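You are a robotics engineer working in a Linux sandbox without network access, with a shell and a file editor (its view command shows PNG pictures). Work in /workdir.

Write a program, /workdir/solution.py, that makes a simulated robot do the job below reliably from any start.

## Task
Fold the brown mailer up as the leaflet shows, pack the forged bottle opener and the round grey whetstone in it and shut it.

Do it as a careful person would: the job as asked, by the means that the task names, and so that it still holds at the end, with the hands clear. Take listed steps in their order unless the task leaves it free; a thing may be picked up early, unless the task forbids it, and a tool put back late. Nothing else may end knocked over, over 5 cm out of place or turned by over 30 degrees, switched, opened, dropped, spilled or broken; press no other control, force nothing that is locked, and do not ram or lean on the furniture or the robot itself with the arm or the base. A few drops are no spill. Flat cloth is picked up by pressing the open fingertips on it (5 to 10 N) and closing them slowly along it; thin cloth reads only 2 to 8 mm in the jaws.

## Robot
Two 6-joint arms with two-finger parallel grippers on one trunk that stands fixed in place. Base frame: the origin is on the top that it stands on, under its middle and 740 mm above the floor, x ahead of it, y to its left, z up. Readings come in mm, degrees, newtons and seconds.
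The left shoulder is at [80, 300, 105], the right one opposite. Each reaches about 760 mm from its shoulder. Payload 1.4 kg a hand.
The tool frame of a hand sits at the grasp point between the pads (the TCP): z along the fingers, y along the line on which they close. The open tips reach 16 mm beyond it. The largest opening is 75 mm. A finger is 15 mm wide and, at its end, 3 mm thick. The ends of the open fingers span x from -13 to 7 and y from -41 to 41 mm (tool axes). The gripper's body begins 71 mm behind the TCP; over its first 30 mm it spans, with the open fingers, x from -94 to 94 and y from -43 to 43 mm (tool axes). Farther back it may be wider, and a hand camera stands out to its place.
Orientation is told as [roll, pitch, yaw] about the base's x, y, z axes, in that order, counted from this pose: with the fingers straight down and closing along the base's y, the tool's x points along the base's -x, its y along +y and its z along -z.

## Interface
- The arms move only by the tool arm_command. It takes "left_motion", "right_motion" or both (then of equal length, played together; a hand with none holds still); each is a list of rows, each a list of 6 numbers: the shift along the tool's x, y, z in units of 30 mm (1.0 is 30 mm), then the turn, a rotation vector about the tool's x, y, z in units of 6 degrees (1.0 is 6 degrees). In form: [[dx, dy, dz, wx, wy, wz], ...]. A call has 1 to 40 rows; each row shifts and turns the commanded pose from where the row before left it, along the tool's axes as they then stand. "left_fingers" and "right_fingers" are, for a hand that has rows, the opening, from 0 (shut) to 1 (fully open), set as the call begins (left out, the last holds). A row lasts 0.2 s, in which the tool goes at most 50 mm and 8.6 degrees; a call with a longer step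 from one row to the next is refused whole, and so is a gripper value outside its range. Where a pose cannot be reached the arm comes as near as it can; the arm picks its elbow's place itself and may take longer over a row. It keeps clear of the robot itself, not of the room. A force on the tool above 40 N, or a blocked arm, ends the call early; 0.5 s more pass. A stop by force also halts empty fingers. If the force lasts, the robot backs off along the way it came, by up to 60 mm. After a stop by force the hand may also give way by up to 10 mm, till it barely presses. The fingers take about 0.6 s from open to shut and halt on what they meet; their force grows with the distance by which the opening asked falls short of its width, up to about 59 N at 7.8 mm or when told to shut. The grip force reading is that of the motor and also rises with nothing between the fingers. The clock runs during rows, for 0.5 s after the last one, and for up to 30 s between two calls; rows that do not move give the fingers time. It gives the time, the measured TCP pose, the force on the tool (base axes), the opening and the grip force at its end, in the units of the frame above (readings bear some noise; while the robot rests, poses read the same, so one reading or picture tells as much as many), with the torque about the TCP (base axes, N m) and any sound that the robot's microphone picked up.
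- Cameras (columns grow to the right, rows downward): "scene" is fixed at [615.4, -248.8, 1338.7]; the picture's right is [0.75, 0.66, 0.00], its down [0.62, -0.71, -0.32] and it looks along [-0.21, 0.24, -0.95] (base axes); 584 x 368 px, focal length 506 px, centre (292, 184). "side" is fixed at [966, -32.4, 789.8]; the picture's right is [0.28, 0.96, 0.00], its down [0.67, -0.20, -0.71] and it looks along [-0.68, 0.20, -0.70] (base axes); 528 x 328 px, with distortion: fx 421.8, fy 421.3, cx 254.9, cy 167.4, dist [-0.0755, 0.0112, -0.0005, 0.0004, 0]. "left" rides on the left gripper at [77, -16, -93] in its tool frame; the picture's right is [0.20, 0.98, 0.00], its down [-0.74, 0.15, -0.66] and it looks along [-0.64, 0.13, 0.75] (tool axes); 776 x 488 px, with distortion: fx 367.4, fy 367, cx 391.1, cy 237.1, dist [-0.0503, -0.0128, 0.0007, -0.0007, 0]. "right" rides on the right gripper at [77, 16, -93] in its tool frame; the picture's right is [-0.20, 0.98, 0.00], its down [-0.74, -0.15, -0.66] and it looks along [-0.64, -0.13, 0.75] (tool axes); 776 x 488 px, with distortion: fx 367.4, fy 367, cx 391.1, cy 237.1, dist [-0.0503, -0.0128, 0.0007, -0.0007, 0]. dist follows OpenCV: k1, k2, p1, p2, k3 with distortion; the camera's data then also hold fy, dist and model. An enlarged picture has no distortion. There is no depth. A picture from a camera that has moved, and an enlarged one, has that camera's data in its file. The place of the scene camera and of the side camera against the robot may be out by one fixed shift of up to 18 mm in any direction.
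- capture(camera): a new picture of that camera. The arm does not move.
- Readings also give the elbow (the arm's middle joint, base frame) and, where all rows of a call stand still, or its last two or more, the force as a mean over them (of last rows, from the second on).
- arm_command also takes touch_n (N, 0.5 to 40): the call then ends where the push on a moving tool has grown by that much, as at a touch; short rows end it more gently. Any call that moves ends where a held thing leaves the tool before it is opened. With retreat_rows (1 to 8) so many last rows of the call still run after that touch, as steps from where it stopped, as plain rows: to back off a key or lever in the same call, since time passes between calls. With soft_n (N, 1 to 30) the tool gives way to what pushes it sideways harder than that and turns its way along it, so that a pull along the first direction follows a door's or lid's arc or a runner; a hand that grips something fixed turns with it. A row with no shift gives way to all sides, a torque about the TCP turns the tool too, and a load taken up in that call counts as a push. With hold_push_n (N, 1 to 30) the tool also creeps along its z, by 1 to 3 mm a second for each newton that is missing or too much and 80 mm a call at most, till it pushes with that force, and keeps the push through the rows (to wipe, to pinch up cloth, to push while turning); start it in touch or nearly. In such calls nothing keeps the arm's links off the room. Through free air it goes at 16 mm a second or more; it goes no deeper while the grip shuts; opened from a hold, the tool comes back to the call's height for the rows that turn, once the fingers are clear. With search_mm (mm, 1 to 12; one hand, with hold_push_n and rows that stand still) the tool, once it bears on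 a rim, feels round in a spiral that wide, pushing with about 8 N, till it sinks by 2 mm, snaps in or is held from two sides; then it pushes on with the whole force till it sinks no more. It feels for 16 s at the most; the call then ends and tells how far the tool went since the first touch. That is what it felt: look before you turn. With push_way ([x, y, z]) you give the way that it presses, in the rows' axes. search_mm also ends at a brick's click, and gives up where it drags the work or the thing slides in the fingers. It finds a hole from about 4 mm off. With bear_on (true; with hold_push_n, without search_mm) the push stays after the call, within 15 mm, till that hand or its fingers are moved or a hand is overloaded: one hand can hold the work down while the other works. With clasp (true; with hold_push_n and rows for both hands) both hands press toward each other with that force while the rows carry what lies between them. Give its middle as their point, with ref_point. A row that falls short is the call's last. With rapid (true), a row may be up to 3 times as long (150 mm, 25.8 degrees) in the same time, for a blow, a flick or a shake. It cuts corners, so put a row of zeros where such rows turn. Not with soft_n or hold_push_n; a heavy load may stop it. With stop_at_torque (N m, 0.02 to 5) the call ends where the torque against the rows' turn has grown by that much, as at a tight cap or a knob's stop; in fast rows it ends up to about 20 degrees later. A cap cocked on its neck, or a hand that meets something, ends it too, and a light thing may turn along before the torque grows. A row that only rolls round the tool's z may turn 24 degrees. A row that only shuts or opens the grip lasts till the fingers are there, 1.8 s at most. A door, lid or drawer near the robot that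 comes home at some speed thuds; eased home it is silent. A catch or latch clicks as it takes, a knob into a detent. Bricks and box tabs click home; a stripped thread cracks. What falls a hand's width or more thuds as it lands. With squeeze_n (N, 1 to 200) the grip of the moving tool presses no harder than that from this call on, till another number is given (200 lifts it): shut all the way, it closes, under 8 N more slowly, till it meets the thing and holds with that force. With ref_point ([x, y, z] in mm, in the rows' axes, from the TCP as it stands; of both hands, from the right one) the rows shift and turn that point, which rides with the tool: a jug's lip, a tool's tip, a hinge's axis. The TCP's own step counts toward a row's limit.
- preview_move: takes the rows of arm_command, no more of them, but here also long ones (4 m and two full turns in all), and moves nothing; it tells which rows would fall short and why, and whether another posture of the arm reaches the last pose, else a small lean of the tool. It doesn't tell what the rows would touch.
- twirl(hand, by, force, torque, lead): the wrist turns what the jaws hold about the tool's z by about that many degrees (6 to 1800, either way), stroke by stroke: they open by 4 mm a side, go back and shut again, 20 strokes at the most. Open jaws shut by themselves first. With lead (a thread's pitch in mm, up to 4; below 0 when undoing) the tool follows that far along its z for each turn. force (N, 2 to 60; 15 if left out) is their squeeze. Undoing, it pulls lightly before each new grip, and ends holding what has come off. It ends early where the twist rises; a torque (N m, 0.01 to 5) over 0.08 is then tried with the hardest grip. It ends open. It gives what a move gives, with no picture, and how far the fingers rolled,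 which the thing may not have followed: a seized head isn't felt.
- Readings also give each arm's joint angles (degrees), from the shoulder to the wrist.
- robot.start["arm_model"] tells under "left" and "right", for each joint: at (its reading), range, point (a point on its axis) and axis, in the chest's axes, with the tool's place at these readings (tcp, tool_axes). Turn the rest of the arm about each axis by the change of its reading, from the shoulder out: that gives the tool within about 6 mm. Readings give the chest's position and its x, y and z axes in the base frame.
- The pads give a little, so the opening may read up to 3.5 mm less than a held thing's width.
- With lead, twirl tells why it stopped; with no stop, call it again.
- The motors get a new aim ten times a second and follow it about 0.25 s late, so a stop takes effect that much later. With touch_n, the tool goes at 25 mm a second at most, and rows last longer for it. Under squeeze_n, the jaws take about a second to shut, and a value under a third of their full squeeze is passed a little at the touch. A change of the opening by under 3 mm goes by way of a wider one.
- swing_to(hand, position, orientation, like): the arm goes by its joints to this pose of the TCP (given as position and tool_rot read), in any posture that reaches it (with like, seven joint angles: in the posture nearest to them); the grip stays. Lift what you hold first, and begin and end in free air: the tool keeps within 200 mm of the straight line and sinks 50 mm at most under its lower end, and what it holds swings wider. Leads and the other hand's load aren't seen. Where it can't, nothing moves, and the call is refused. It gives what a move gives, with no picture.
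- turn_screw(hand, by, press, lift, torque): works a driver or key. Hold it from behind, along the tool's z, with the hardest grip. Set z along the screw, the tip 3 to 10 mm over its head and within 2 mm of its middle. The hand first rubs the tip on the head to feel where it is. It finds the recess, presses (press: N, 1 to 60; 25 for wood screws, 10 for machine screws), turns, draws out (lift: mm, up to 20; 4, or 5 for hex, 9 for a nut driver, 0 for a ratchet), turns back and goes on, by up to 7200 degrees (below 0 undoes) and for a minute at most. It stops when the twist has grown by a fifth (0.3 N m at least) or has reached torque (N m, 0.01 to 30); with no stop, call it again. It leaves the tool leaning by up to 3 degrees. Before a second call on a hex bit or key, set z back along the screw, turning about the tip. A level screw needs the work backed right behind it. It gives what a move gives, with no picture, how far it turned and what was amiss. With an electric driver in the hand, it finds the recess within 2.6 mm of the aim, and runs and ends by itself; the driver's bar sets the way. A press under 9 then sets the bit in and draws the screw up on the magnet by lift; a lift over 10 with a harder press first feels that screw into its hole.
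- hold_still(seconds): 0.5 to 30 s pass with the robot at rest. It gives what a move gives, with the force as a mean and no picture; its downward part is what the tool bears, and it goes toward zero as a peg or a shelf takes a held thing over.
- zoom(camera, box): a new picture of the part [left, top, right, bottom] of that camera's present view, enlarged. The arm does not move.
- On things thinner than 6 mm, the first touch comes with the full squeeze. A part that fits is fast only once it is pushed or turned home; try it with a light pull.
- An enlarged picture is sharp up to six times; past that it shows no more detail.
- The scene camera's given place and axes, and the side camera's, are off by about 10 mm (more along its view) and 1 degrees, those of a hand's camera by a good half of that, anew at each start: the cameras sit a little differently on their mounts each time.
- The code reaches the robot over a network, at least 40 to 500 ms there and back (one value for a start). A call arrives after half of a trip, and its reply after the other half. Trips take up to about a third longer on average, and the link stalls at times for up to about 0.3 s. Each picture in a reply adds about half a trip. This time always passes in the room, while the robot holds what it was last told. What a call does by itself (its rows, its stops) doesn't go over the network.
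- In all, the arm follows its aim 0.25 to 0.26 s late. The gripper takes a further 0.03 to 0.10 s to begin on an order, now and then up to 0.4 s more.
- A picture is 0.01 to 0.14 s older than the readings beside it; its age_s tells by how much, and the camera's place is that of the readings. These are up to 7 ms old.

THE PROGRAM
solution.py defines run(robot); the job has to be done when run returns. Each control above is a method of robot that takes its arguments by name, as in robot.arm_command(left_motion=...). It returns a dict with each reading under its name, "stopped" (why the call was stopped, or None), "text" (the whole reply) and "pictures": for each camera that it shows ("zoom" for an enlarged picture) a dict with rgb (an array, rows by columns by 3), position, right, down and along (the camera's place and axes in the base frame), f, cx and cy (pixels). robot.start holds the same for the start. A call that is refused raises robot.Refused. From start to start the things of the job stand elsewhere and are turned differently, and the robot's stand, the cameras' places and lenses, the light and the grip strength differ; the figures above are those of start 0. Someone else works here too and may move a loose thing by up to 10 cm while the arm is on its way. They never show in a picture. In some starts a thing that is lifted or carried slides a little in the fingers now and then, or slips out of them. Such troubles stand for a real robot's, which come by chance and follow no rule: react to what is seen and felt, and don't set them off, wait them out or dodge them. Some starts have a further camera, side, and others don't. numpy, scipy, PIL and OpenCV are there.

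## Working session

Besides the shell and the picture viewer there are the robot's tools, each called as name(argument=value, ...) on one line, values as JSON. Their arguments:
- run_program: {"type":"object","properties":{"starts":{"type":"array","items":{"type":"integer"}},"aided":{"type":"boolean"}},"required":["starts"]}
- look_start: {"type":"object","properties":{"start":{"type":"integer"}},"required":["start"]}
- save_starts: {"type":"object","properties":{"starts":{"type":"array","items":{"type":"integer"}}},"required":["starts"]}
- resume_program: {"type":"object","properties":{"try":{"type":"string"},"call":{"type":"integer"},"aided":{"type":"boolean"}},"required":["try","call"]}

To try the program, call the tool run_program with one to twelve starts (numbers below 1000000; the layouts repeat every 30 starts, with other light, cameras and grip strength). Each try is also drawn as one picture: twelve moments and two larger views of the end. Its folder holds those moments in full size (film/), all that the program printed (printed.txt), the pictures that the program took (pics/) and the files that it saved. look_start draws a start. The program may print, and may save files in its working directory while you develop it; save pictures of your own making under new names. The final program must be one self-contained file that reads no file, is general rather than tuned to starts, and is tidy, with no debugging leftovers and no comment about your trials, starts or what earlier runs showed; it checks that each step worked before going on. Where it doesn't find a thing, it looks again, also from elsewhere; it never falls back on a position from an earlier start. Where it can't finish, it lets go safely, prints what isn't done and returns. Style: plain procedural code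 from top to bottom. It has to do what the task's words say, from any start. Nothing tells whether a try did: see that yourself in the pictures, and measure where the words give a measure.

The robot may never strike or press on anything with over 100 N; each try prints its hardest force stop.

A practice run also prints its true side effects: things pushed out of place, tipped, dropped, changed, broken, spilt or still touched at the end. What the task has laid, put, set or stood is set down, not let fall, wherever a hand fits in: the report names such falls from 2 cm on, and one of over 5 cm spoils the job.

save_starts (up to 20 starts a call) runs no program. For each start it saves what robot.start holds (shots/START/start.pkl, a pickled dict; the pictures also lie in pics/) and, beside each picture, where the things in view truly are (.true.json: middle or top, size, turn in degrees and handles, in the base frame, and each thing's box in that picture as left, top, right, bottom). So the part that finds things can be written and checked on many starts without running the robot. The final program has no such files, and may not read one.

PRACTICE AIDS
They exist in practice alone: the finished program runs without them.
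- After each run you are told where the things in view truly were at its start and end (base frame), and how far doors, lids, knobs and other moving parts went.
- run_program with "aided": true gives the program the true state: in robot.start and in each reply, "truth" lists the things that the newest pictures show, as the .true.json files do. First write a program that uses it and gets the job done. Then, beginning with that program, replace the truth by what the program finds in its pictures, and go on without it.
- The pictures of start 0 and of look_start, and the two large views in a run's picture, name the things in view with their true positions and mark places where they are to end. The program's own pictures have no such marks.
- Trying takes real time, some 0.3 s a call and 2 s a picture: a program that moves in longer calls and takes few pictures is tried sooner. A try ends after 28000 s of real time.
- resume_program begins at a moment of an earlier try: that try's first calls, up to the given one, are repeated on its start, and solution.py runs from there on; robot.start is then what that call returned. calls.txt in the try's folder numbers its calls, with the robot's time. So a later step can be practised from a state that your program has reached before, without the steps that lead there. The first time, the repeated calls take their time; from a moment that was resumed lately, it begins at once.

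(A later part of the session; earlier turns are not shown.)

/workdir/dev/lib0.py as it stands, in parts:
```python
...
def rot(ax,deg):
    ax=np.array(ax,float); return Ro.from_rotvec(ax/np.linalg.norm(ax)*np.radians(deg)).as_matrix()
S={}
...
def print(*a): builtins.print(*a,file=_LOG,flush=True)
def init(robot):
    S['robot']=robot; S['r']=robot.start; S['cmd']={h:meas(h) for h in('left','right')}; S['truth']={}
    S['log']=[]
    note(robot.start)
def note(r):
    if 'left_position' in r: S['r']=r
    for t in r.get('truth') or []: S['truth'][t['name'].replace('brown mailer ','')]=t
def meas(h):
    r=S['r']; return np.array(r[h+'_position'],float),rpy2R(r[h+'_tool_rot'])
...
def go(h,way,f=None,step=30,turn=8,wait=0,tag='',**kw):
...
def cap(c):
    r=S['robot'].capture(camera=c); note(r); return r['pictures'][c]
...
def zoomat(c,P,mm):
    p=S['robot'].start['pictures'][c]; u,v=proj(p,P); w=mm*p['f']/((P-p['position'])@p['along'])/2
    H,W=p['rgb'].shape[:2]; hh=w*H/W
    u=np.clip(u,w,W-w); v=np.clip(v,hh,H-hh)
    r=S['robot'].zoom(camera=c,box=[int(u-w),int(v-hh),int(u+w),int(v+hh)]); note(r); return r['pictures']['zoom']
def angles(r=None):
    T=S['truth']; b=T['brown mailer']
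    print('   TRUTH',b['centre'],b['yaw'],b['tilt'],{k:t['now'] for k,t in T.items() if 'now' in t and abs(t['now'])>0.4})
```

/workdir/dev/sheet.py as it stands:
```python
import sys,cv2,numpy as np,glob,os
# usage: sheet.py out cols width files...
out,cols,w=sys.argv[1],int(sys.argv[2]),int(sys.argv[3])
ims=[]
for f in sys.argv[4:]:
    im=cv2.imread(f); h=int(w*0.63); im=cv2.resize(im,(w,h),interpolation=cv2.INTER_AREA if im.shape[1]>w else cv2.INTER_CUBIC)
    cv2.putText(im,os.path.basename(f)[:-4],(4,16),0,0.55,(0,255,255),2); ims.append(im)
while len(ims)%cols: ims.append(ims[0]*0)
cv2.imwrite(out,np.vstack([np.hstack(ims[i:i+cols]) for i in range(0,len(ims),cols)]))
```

View /workdir/tmp/s.png

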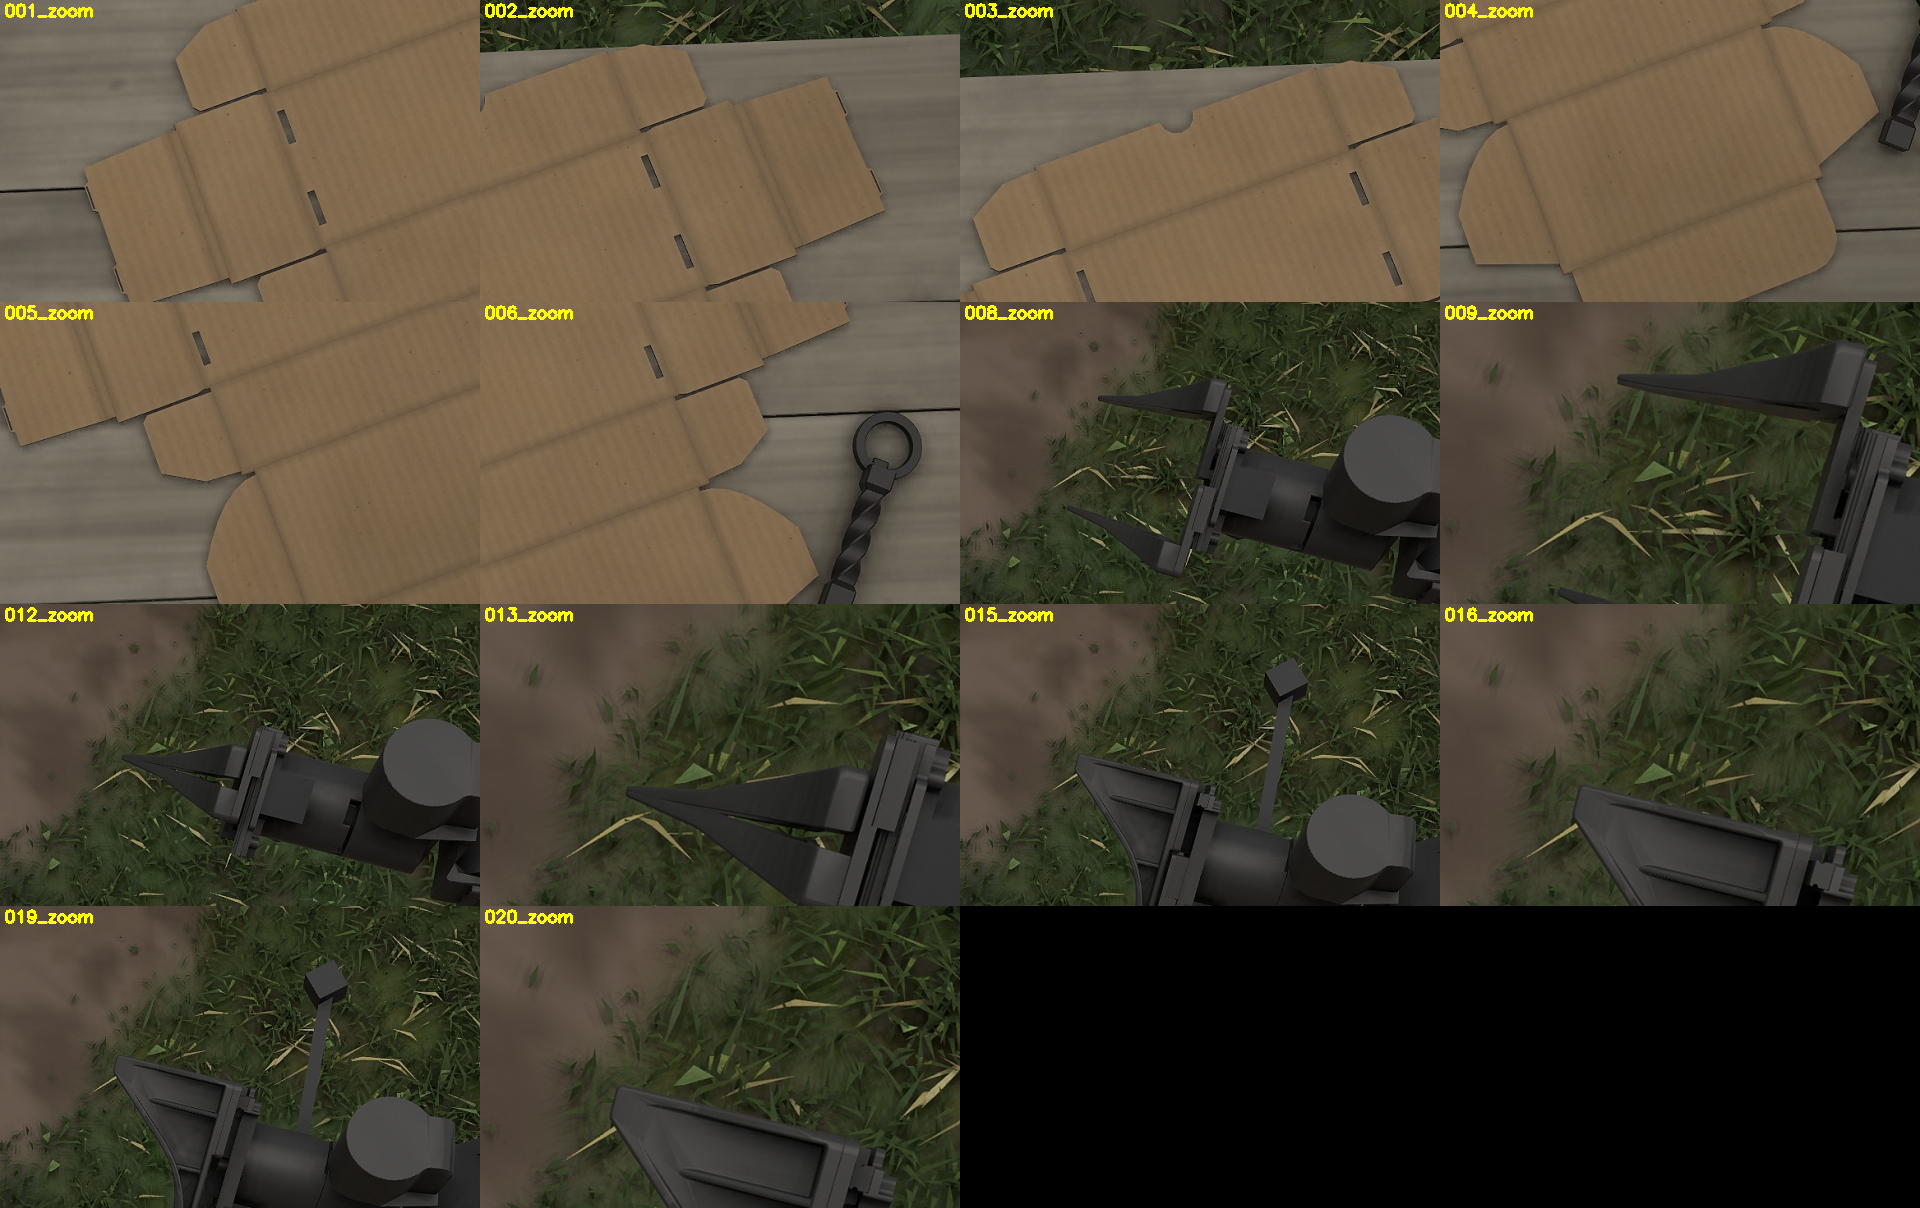

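```bash
cd /workdir; cat > dev/util.py <<'E'
import json,cv2,numpy as np
from scipy.spatial.transform import Rotation as Ro
def load(f):
    p=json.load(open(f.replace('.png','.json')))
    for k in ('position','right','down','along','dist'):
        if k in p: p[k]=np.array(p[k],float)
    p['rgb']=cv2.imread(f)[:,:,::-1].copy(); return p
def proj(p,P):
    d=np.array(P,float)-p['position']
    z=d@p['along']; x=d@p['right']/z; y=d@p['down']/z
    if 'dist' in p:
        k1,k2,p1,p2,k3=p['dist']; r2=x*x+y*y; k=1+k1*r2+k2*r2*r2
        x,y=x*k+2*p1*x*y+p2*(r2+2*x*x), y*k+p1*(r2+2*y*y)+2*p2*x*y
    return np.stack([p['cx']+p['f']*x,p['cy']+p.get('fy',p['f'])*y],-1)
def rect(p,o,a,b,ra,rb,s):
    A,B=np.meshgrid(np.arange(ra[0],ra[1],1/s),np.arange(rb[1],rb[0],-1/s))
    uv=proj(p,o+A[...,None]*a+B[...,None]*b).astype(np.float32)
    return cv2.remap(p['rgb'][:,:,::-1],uv[...,0],uv[...,1],cv2.INTER_CUBIC)
def grid(im,ra,rb,s,st=10,gain=1):
    im=np.clip(im*float(gain),0,255).astype(np.uint8); o=im.copy()
    for a in range(int(np.ceil(ra[0]/st))*st,ra[1],st):
        x=int(round((a-ra[0])*s)); cv2.line(o,(x,0),(x,im.shape[0]),(0,0,255) if a==0 else (255,255,0),1)
        if a%(2*st)==0: cv2.putText(im,str(a),(x+1,12),0,0.4,(0,255,255),1); cv2.putText(o,str(a),(x+1,12),0,0.4,(0,255,255),1)
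    for b in range(int(np.ceil(rb[0]/st))*st,rb[1],st):
        y=int(round((rb[1]-b)*s)); cv2.line(o,(0,y),(im.shape[1],y),(0,0,255) if b==0 else (255,255,0),1)
        if b%(2*st)==0: cv2.putText(im,str(b),(1,y-1),0,0.4,(0,255,255),1); cv2.putText(o,str(b),(1,y-1),0,0.4,(0,255,255),1)
    return cv2.addWeighted(im,0.75,o,0.25,0)
E
cat > tmp/g.py <<'E'
import sys; sys.path.insert(0,'dev')
from util import *
d='runs/005_start10/'
L=[l[5:] for l in open(d+'log.txt') if l.startswith('POSE')]
P=[eval(l.replace('] [[','],[[')) for l in L]
out=[]
for (p,R),n,ax in zip(P,['008','012','015','019'],[1,1,0,0]):
    p=np.array(p);R=np.array(R)
    im=rect(load(d+f'pics/{n}_zoom.png'),p,R[:,2],R[:,ax],(-220,40),(-110,110),3.2)
    out.append(grid(im,(-220,40),(-110,110),3.2,10,1.8))
cv2.imwrite('tmp/s.png',np.vstack([np.hstack(out[:2]),np.hstack(out[2:])]))
c=np.array([395,111,3.]); y=np.radians(63); a=np.array([np.cos(y),np.sin(y),0]); b=np.array([-np.sin(y),np.cos(y),0])
acc=None
for i in range(1,7):
    im=rect(load(d+f'pics/00{i}_zoom.png'),c,a,b,(-260,260),(-140,290),3.4)
    m=cv2.erode((im.sum(2)>0).astype(np.uint8),np.ones((7,7)))>0
    if acc is None: acc=im*0
    acc[m]=im[m]
cv2.imwrite('tmp/blank_raw.png',acc)
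cv2.imwrite('tmp/b.png',grid(acc,(-260,260),(-140,290),3.4,10,1.5))
E
python3 tmp/g.py
```

```text
(no output)
```

View /workdir/tmp/s.png

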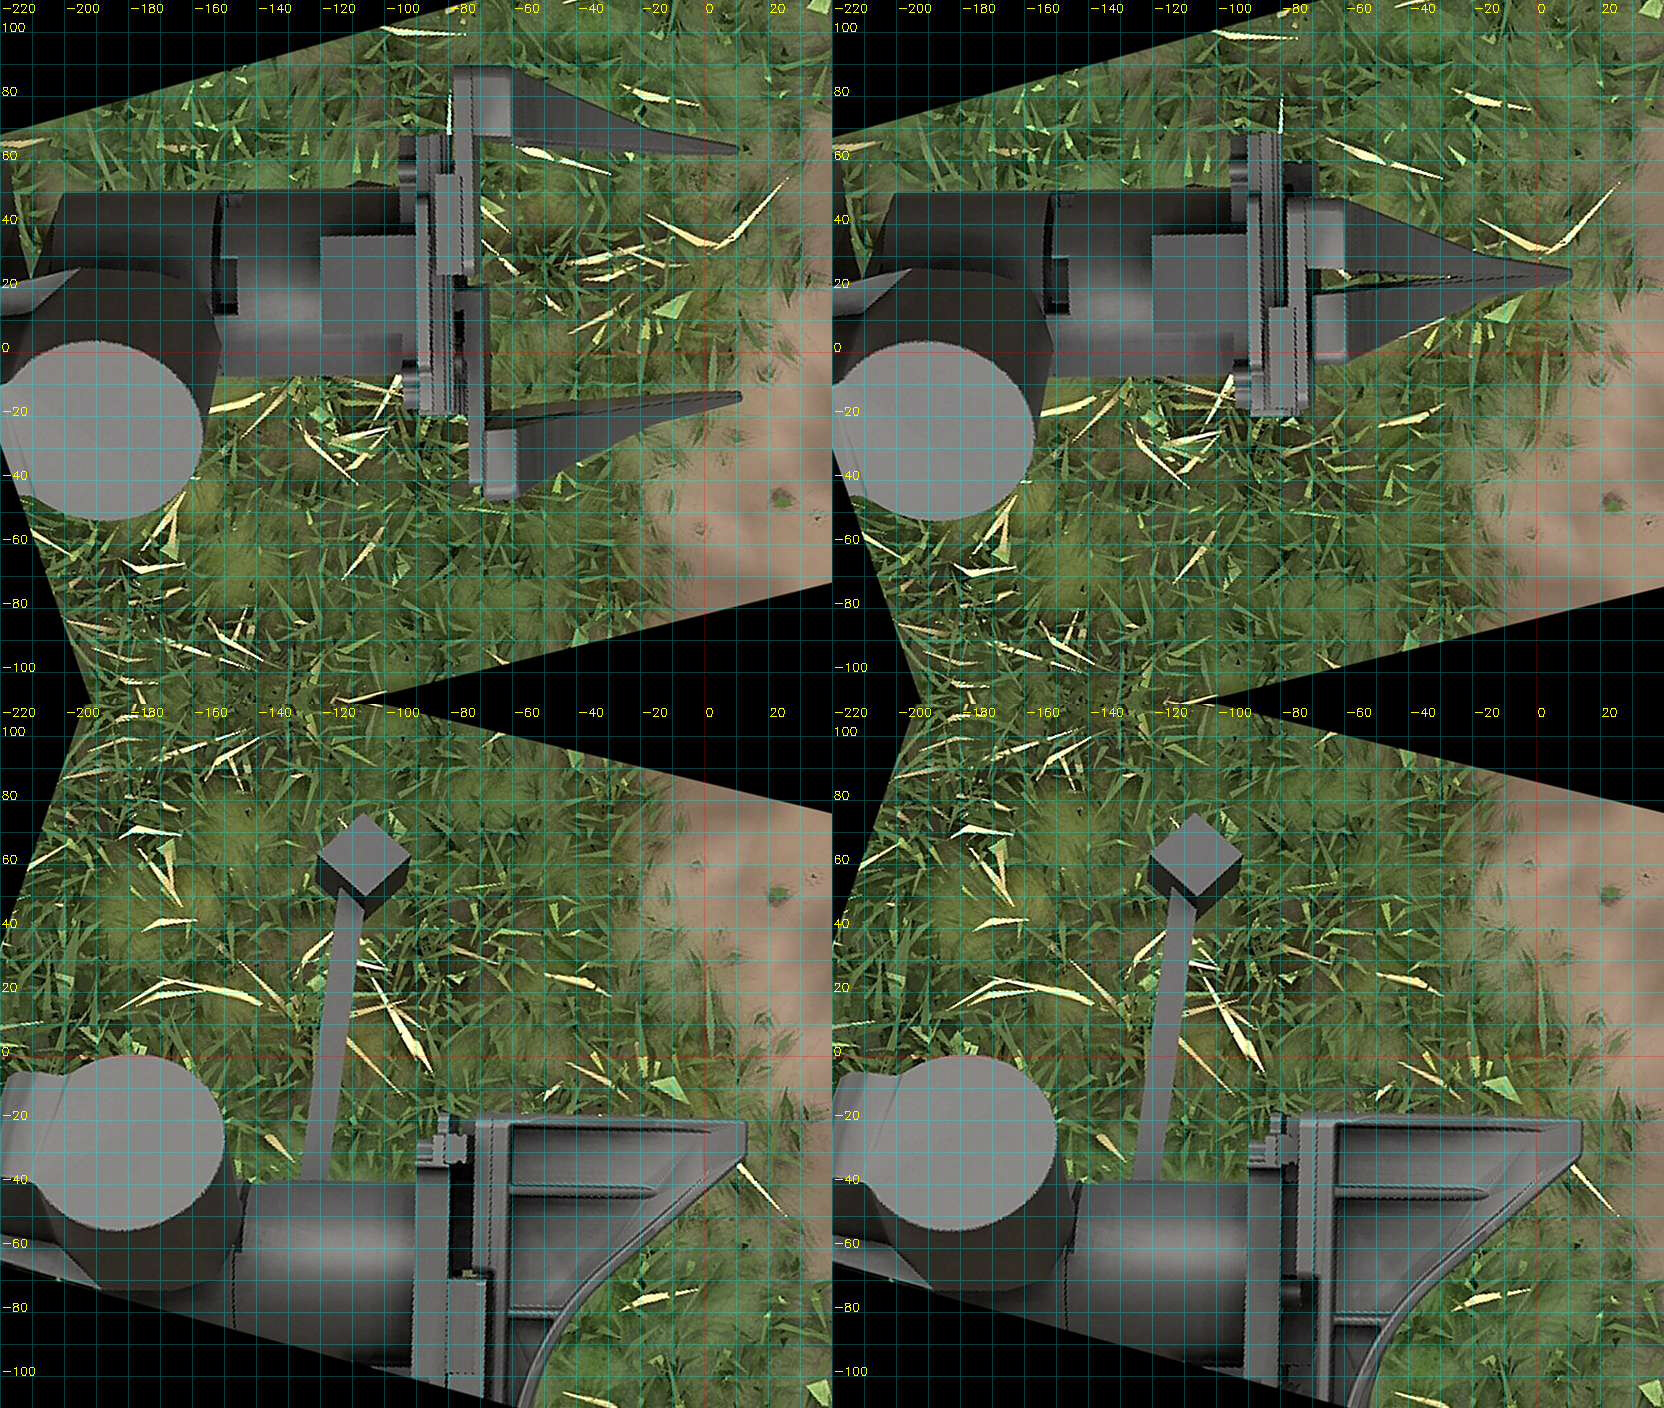

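View /workdir/tmp/b.png

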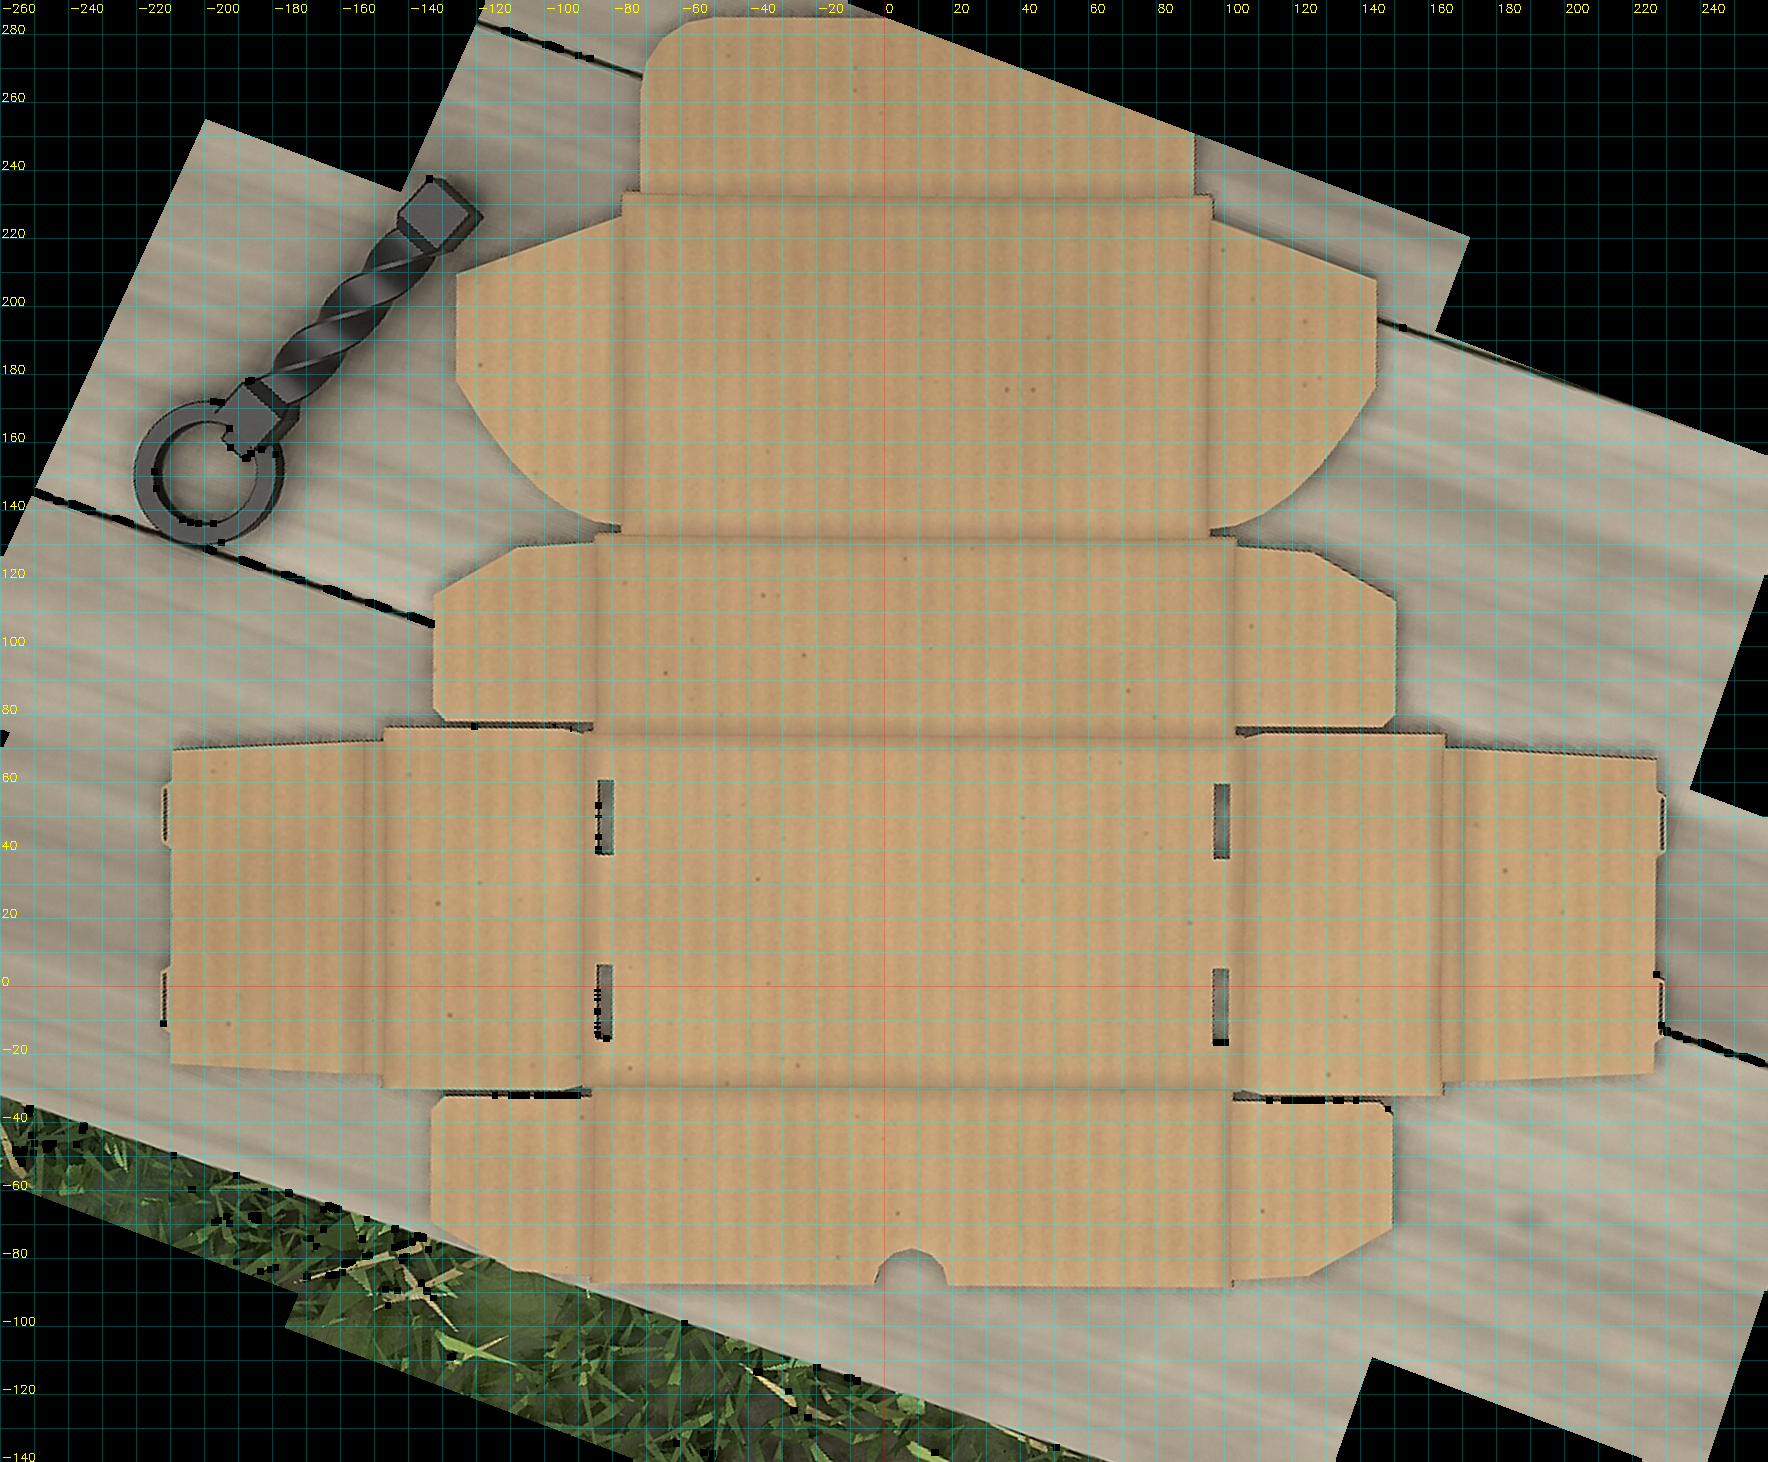

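```bash
cd /workdir; cat > tmp/piv.py <<'E'
import json,glob,os,numpy as np
from collections import defaultdict
from scipy.optimize import least_squares
D=[]
for i in sorted(int(x) for x in os.listdir('shots')):
    T={}
    for f in glob.glob(f'shots/{i}/pics/*.true.json'):
        for t in json.load(open(f))['things']: T[t['name']]=t
    D.append(T)
A=defaultdict(list)
for T in D:
    b=T['brown mailer']; y=np.radians(b['yaw']); R=np.array([[np.cos(y),np.sin(y)],[-np.sin(y),np.cos(y)]])
    for n,t in T.items():
        if 'pivot' in t:
            f=lambda p:R@(np.array(p[:2])-b['centre'][:2])
            A[n].append([*f(t['pivot']),*f(t['centre']),*(f(t['handles'][0]) if 'handles' in t else (0,0))])
for n in sorted(A): print(n[13:].ljust(20),len(A[n]),np.round(np.mean(A[n],0),1))
E
python3 tmp/piv.py
```

```text
back wall            22 [ 0.  52.4  0.2 82.2  0.   0. ]
front wall           27 [  0.  -52.6   0.  -81.8   0.    0. ]
left back ear        20 [ -94.7   82.8 -117.8   80.6 -135.3   77. ]
left front ear       27 [ -95.   -82.7 -118.   -80.6 -135.4  -76.7]
left inner wall      24 [-1.641e+02 -0.000e+00 -1.930e+02  1.000e-01 -2.142e+02  1.000e-01]
left lid wing        16 [ -86.8  160.8 -108.2  162.8 -128.7  173.3]
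left outer wall      23 [-9.830e+01  1.000e-01 -1.281e+02  1.000e-01  0.000e+00  0.000e+00]
left wall top        22 [-157.3    0.  -160.8    0.     0.     0. ]
lid                  17 [  0.2 111.3   0.3 162.4   0.    0. ]
right back ear       17 [ 95.1  82.7 118.   80.7 135.6  76.7]
right front ear      19 [ 94.9 -82.8 117.9 -80.7 135.3 -76.8]
right inner wall     19 [ 1.641e+02 -1.000e-01  1.932e+02 -2.000e-01  2.145e+02 -3.000e-01]
right lid wing       22 [ 87.3 160.7 108.7 162.6 129.2 173. ]
right outer wall     19 [ 9.840e+01 -1.000e-01  1.279e+02 -2.000e-01  0.000e+00  0.000e+00]
right wall top       17 [157.4  -0.3 161.   -0.2   0.    0. ]
tuck flap            14 [2.000e-01 2.131e+02 1.000e-01 2.390e+02 2.000e-01 2.571e+02]
```

```bash
cd /workdir; cat >> dev/lib0.py <<'E'
def box():
    T=S['truth']['brown mailer']; c=np.array(T['centre']); c[2]=0
    return c,rot((0,0,1),T['yaw'])
def tool(zdir,xdir):
    z=np.array(zdir,float); z/=np.linalg.norm(z); x=np.array(xdir,float); x-=z*(x@z); x/=np.linalg.norm(x)
    return np.stack([x,np.cross(z,x),z],1)
def tip(p,R,t=(0,0,16)): return (np.array(p,float)-R@np.array(t,float),R)
def shift(h,d): p,R=S['cmd'][h]; return (p+np.array(d,float),R)
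def tipnow(h,t=(0,0,16)): p,R=meas(h); return p+R@np.array(t,float)
E
cat > dev/e3.py <<'E'
def run(robot):
    init(robot)
    c,B=box(); W=lambda *p:c+B@np.array(p,float); V=lambda *p:B@np.array(p,float)
    Rr=tool(V(0.45,0,-1),V(-1,0,0))
    go('right',[tip(W(-55,10,90),Rr),tip(W(-55,10,20),Rr)],f=0)
    go('right',[shift('right',(0,0,-30))],touch_n=4,step=4)
    go('right',[shift('right',(0,0,-6))],wait=2); angles()
    Rl=tool(V(0,0.3,-1),V(1,0,0))
    go('left',[tip(W(55,-124,90),Rl),tip(W(55,-124,20),Rl)],f=0)
    go('left',[shift('left',(0,0,-30))],touch_n=3,step=4,wait=0)
    print('tip',B.T@(tipnow('left')-c)); cap('left')
    go('left',[shift('left',V(0,18,0))],step=3,wait=2); angles(); print('tip',B.T@(tipnow('left')-c)); cap('left')
    z0=S['cmd']['left'][0][2]+(S['cmd']['left'][1]@[0,0,16])[2]
    for a,r in [(10,53),(20,52),(35,50),(60,48),(90,48)]:
        t=np.radians(a)
        go('left',[tip(W(55,-52.5-r*np.cos(t)-4*np.sin(t),z0+r*np.sin(t)),Rl)],step=4,wait=1); angles(); print('tip',B.T@(tipnow('left')-c))
    cap('left'); zoomat('side',W(0,-50,30),350); angles()
    go('left',[tip(W(55,-100,50),Rl)],step=4,wait=3); angles()
    for i in range(3): note(robot.hold_still(seconds=3)); angles()
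    Rl=tool(V(0,0.5,-1),V(1,0,0))
    for a in (110,130,150):
        go('left',[tip(W(55,-100,10),Rl),tip(W(55,-75,22),Rl)],step=6)
        way=[tip(W(55,-52.5-42*np.cos(t)-4*np.sin(t),42*np.sin(t)-4*np.cos(t)),Rl) for t in np.radians(np.arange(50,a+1,10))]
        go('left',way,step=5,wait=2); angles(); print('tip',B.T@(tipnow('left')-c))
        zoomat('side',W(0,-50,30),350); angles()
        go('left',way[::-1][:-3]+[tip(W(55,-100,40),Rl)],step=5,wait=3); angles()
        note(robot.hold_still(seconds=3)); angles()
E
cat dev/lib0.py dev/e3.py > solution.py
```

```text
(no output)
```

run_program(starts=[2], aided=true)

```text
start 2: the program ran to its end; ended at 93 s after 34 calls; force stops 0; side effects: post box is still touched; picture: runs/006_start2/film.png
truly, at the start (base frame, mm): brown mailer middle [375.0, 115.0, 2.0], turned 79.0 degrees; forged bottle opener middle [114.0, -110.0, 9.0], turned 117.0 degrees; brown mailer inside top [371.0, 116.0, 3.0], turned 79.0 degrees; round grey whetstone middle [602.0, 342.0, 9.0], turned -89.0 degrees; brown mailer right inner wall middle [412.0, 305.0, 2.0], turned to 0.0 degrees (shut 90.0, open 0.0); brown mailer right wall top middle [406.0, 273.0, 2.0], turned to 0.0 degrees (shut 90.0, open 0.0); brown mailer right outer wall middle [399.0, 241.0, 2.0], turned to -0.0 degrees (shut 90.0, open 0.0); brown mailer right back ear middle [318.0, 247.0, 2.0], turned to 0.0 degrees (shut 90.0, open 0.0); brown mailer right front ear middle [477.0, 216.0, 2.0], turned to -0.0 degrees (shut 90.0, open 0.0); brown mailer right lid wing middle [236.0, 253.0, 2.0], turned to 0.0 degrees (shut 90.0, open 0.0); brown mailer back wall middle [294.0, 131.0, 2.0], turned to -0.0 degrees (shut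 90.0, open 0.0); brown mailer front wall middle [455.0, 100.0, 2.0], turned to -0.0 degrees (shut 90.0, open 0.0); brown mailer left inner wall middle [338.0, -74.0, 2.0], turned to 0.0 degrees (shut 90.0, open 0.0); brown mailer lid middle [215.0, 146.0, 2.0], turned to -0.0 degrees (shut 90.0, open 0.0); leaflet middle [359.0, 562.0, 133.0], turned 32.0 degrees; brown mailer left wall top middle [344.0, -42.0, 2.0], turned to 0.0 degrees (shut 90.0, open 0.0)
truly, at the end (base frame, mm): brown mailer middle [348.0, 89.0, 2.0], turned 81.0 degrees; forged bottle opener middle [114.0, -110.0, 9.0], turned 117.0 degrees; brown mailer inside top [344.0, 90.0, 3.0], turned 81.0 degrees; round grey whetstone middle [602.0, 342.0, 9.0], turned -89.0 degrees; brown mailer right wall top middle [373.0, 248.0, 2.0], turned to 0.3 degrees (shut 90.0, open 0.0); brown mailer right inner wall middle [378.0, 280.0, 2.0], turned to -0.0 degrees (shut 90.0, open 0.0); brown mailer right front ear middle [446.0, 193.0, 2.0], turned to 0.0 degrees (shut 90.0, open 0.0); brown mailer right outer wall middle [368.0, 215.0, 2.0], turned to -0.0 degrees (shut 90.0, open 0.0); brown mailer front wall middle [429.0, 76.0, 2.0], turned to 0.0 degrees (shut 90.0, open 0.0); brown mailer left outer wall middle [328.0, -37.0, 2.0], turned to 0.0 degrees (shut 90.0, open 0.0); brown mailer left front ear middle [409.0, -40.0, 2.0], turned to 0.0 degrees (shut 90.0, open 0.0); brown mailer back wall middle [267.0, 102.0, 2.0], turned to -0.0 degrees (shut 90.0, open 0.0); brown mailer left wall top middle [323.0, -70.0, 2.0], turned to -0.0 degrees (shut 90.0, open 0.0); brown mailer left back ear middle [250.0, -15.0, 2.0], turned to 0.0 degrees (shut 90.0, open 0.0); brown mailer right back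 ear middle [287.0, 218.0, 2.0], turned to 0.0 degrees (shut 90.0, open 0.0); brown mailer left inner wall middle [318.0, -102.0, 2.0], turned to -0.0 degrees (shut 90.0, open 0.0)
truly, parts that move: brown mailer right inner wall turns from 90 (shut) to 0 (open) degrees: 0 at the start, 0 to 0 on the way, -0 at the end; brown mailer right wall top turns from 90 (shut) to 0 (open) degrees: 0 at the start, 0 to 0.3 on the way, 0.3 at the end; brown mailer right outer wall turns from 90 (shut) to 0 (open) degrees: -0 at the start, -0 to -0 on the way, -0 at the end; brown mailer right back ear turns from 90 (shut) to 0 (open) degrees: 0 at the start, 0 to 0 on the way, 0 at the end; brown mailer right front ear turns from 90 (shut) to 0 (open) degrees: -0 at the start, -0 to -0 on the way, 0 at the end; brown mailer right lid wing turns from 90 (shut) to 0 (open) degrees: 0 at the start, 0 to 0 on the way, 0 at the end; brown mailer back wall turns from 90 (shut) to 0 (open) degrees: -0 at the start, -0 to -0 on the way, -0 at the end; brown mailer front wall turns from 90 (shut) to 0 (open) degrees: -0 at the start, -0 to -0 on the way, 0 at the end
```

```bash
cd /workdir; d=$(ls -d runs/* | tail -1); cat $d/log.txt | cut -c1-200; python3 dev/sheet.py tmp/s.png 3 560 $(ls $d/pics/*.png | grep -v 000_)
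```

```text
 right t 3.7 cmd [353.4  56.5  34.6] err [ 3.2 -0.6  6. ] rerr [ 0.4 -0.6 -0.5] F [-0.1, -0.2, 0.8] w 0.0 stop None [] 3.0s
 right t 5.9 cmd [353.4  56.5   4.6] err [ 3.4  0.4 21.1] rerr [ 0.3 -0.7 -0.5] F [-1.7, -1.6, 0.7] w 0.0 stop stopped in row 7 (right hand): the force on the tool changed by as much as was asked; the
 right t 7.2 cmd [356.8  56.9  19.7] err [-0.2  0.2  5.8] rerr [0. 0. 0.] F [1.0, -0.3, 2.6] w 0.0 stop None [] 2.7s
   TRUTH [375.0, 115.0, 2.0] 79.0 0 {}
 left t 8.8 cmd [511.7 144.5  35.3] err [-84.7 116.5  80.6] rerr [  8.1 -12.1  76.6] F [-2.7, 0.9, -1.2] w 0.0 stop None [] 3.1s
 left t 10.7 cmd [511.7 144.5   5.3] err [-87.2 117.6  97.3] rerr [  9.2 -11.2  76.1] F [-3.3, 1.2, -1.3] w 0.0 stop stopped in row 6 (left hand): the force on the tool changed by as much as was asked
tip [153.  -19.5  86.7]
 left t 13.9 cmd [406.8 265.5 102.6] err [ 0.8 -1.3 -2. ] rerr [ 0.   1.1 -0.2] F [2.3, -0.2, 0.2] w 0.0 stop None [] 5.1s
   TRUTH [375.0, 116.0, 2.0] 79.0 0 {}
tip [151.8  -2.2  84.7]
 left t 16.6 cmd [493.5 148.  111.2] err [-68.2  96.   -7.2] rerr [  6.5 -10.4  62.1] F [-2.5, 1.0, -0.7] w 0.0 stop None [] 4.4s
   TRUTH [375.0, 116.0, 2.0] 79.0 0 {}
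tip [135.2 -23.5  88.1]
 left t 17.9 cmd [490.9 148.5 119.8] err [-65.6  92.3 -15.3] rerr [  6.4 -10.4  61.8] F [2.5, -0.5, 0.7] w 0.0 stop None [] 2.8s
   TRUTH [375.0, 116.0, 2.0] 79.0 0 {}
tip [132.1 -24.1  88.6]
 left t 19.5 cmd [484.  149.8 130.7] err [-60.7  85.4 -24.5] rerr [  6.2 -10.5  61.3] F [2.3, -0.2, -0.5] w 0.0 stop None [] 1.9s
   TRUTH [375.0, 116.0, 2.0] 79.0 0 {}
tip [126.2 -23.2  90.3]
 left t 21.6 cmd [468.5 152.9 143.5] err [-56.   69.1 -28.6] rerr [  5.9 -10.7  61.3] F [1.5, -0.6, 1.0] w 0.0 stop None [] 2.4s
   TRUTH [375.0, 116.0, 2.0] 79.0 0 {}
tip [111.1 -15.3  99. ]
 left t 24.0 cmd [445.5 157.3 150. ] err [-51.6  44.4 -30.4] rerr [  6.5 -10.   61.1] F [1.9, -1.0, 0.4] w 0.0 stop None [] 4.7s
   TRUTH [375.0, 116.0, 2.0] 79.0 0 {}
tip [ 87.7  -0.6 103.7]
   TRUTH [375.0, 116.0, 2.0] 79.0 0 {}
 left t 30.9 cmd [488.2 149.   65.3] err [-66.8  96.6 -11.2] rerr [ 6.2 -9.7 61.4] F [-1.2, -0.4, 0.3] w 0.0 stop None [] 9.4s
   TRUTH [375.0, 116.0, 2.0] 79.0 0 {}
   TRUTH [375.0, 116.0, 2.0] 79.0 0 {}
   TRUTH [375.0, 116.0, 2.0] 79.0 0 {}
   TRUTH [375.0, 116.0, 2.0] 79.0 0 {}
 left t 45.2 cmd [466.1 153.3  36.3] err [-51.4  90.  -17.8] rerr [  6.8 -11.   61.2] F [3.3, 1.0, 1.7] w 0.0 stop None [] 5.8s
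 left t 49.3 cmd [433.6 159.6  55.1] err [-46.   51.3 -29.8] rerr [ 7.4 -9.5 60.9] F [1.7, -0.3, 0.0] w 0.0 stop None [] 6.6s
   TRUTH [367.0, 107.0, 2.0] 80.0 0 {}
tip [93.2  8.8  9.9]
   TRUTH [367.0, 107.0, 2.0] 80.0 0 {}
 left t 54.0 cmd [490.7 148.5  54.3] err [-67.5  99.8 -14.2] rerr [ 5.9 -9.9 61.4] F [-3.1, 0.1, -0.5] w 0.0 stop None [] 7.1s
   TRUTH [367.0, 107.0, 2.0] 80.0 0 {}
   TRUTH [367.0, 107.0, 2.0] 80.0 0 {}
 left t 60.6 cmd [466.1 153.3  36.3] err [-51.5  88.1 -17.9] rerr [  6.1 -10.6  61.4] F [3.2, 0.6, 1.5] w 0.0 stop None [] 5.1s
 left t 65.5 cmd [420.6 162.2  49.1] err [-38.3  40.2 -30.3] rerr [ 7.1 -9.8 61.2] F [2.8, 1.1, 1.2] w 0.0 stop None [] 8.5s
   TRUTH [359.0, 100.0, 2.0] 80.0 0 {}
tip [83.8 12.3  3.4]
   TRUTH [359.0, 100.0, 2.0] 80.0 0 {}
 left t 71.0 cmd [490.7 148.5  54.3] err [-68.  100.4 -14.7] rerr [ 5.9 -9.9 61.4] F [-3.4, -0.1, -0.8] w 0.0 stop None [] 6.1s
   TRUTH [359.0, 100.0, 2.0] 80.0 0 {}
   TRUTH [359.0, 100.0, 2.0] 80.0 0 {}
 left t 77.5 cmd [466.1 153.3  36.3] err [-50.6  86.5 -17.7] rerr [  6.1 -10.8  61.4] F [5.0, 0.6, 3.6] w 0.0 stop None [] 4.4s
 left t 83.3 cmd [410.3 164.2  38.8] err [-29.9  36.3 -21.5] rerr [  6.7 -11.   61.5] F [3.1, 1.6, 5.9] w 0.0 stop None [] 8.2s
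   TRUTH [348.0, 89.0, 2.0] 81.0 0 {}
tip [81.7 13.5  1.8]
   TRUTH [348.0, 89.0, 2.0] 81.0 0 {}
 left t 89.6 cmd [490.7 148.5  54.3] err [-67.3 101.1 -13.8] rerr [ 6.  -9.9 61.4] F [-2.3, 0.5, -0.8] w 0.0 stop None [] 7.8s
   TRUTH [348.0, 89.0, 2.0] 81.0 0 {}
   TRUTH [348.0, 89.0, 2.0] 81.0 0 {}
```

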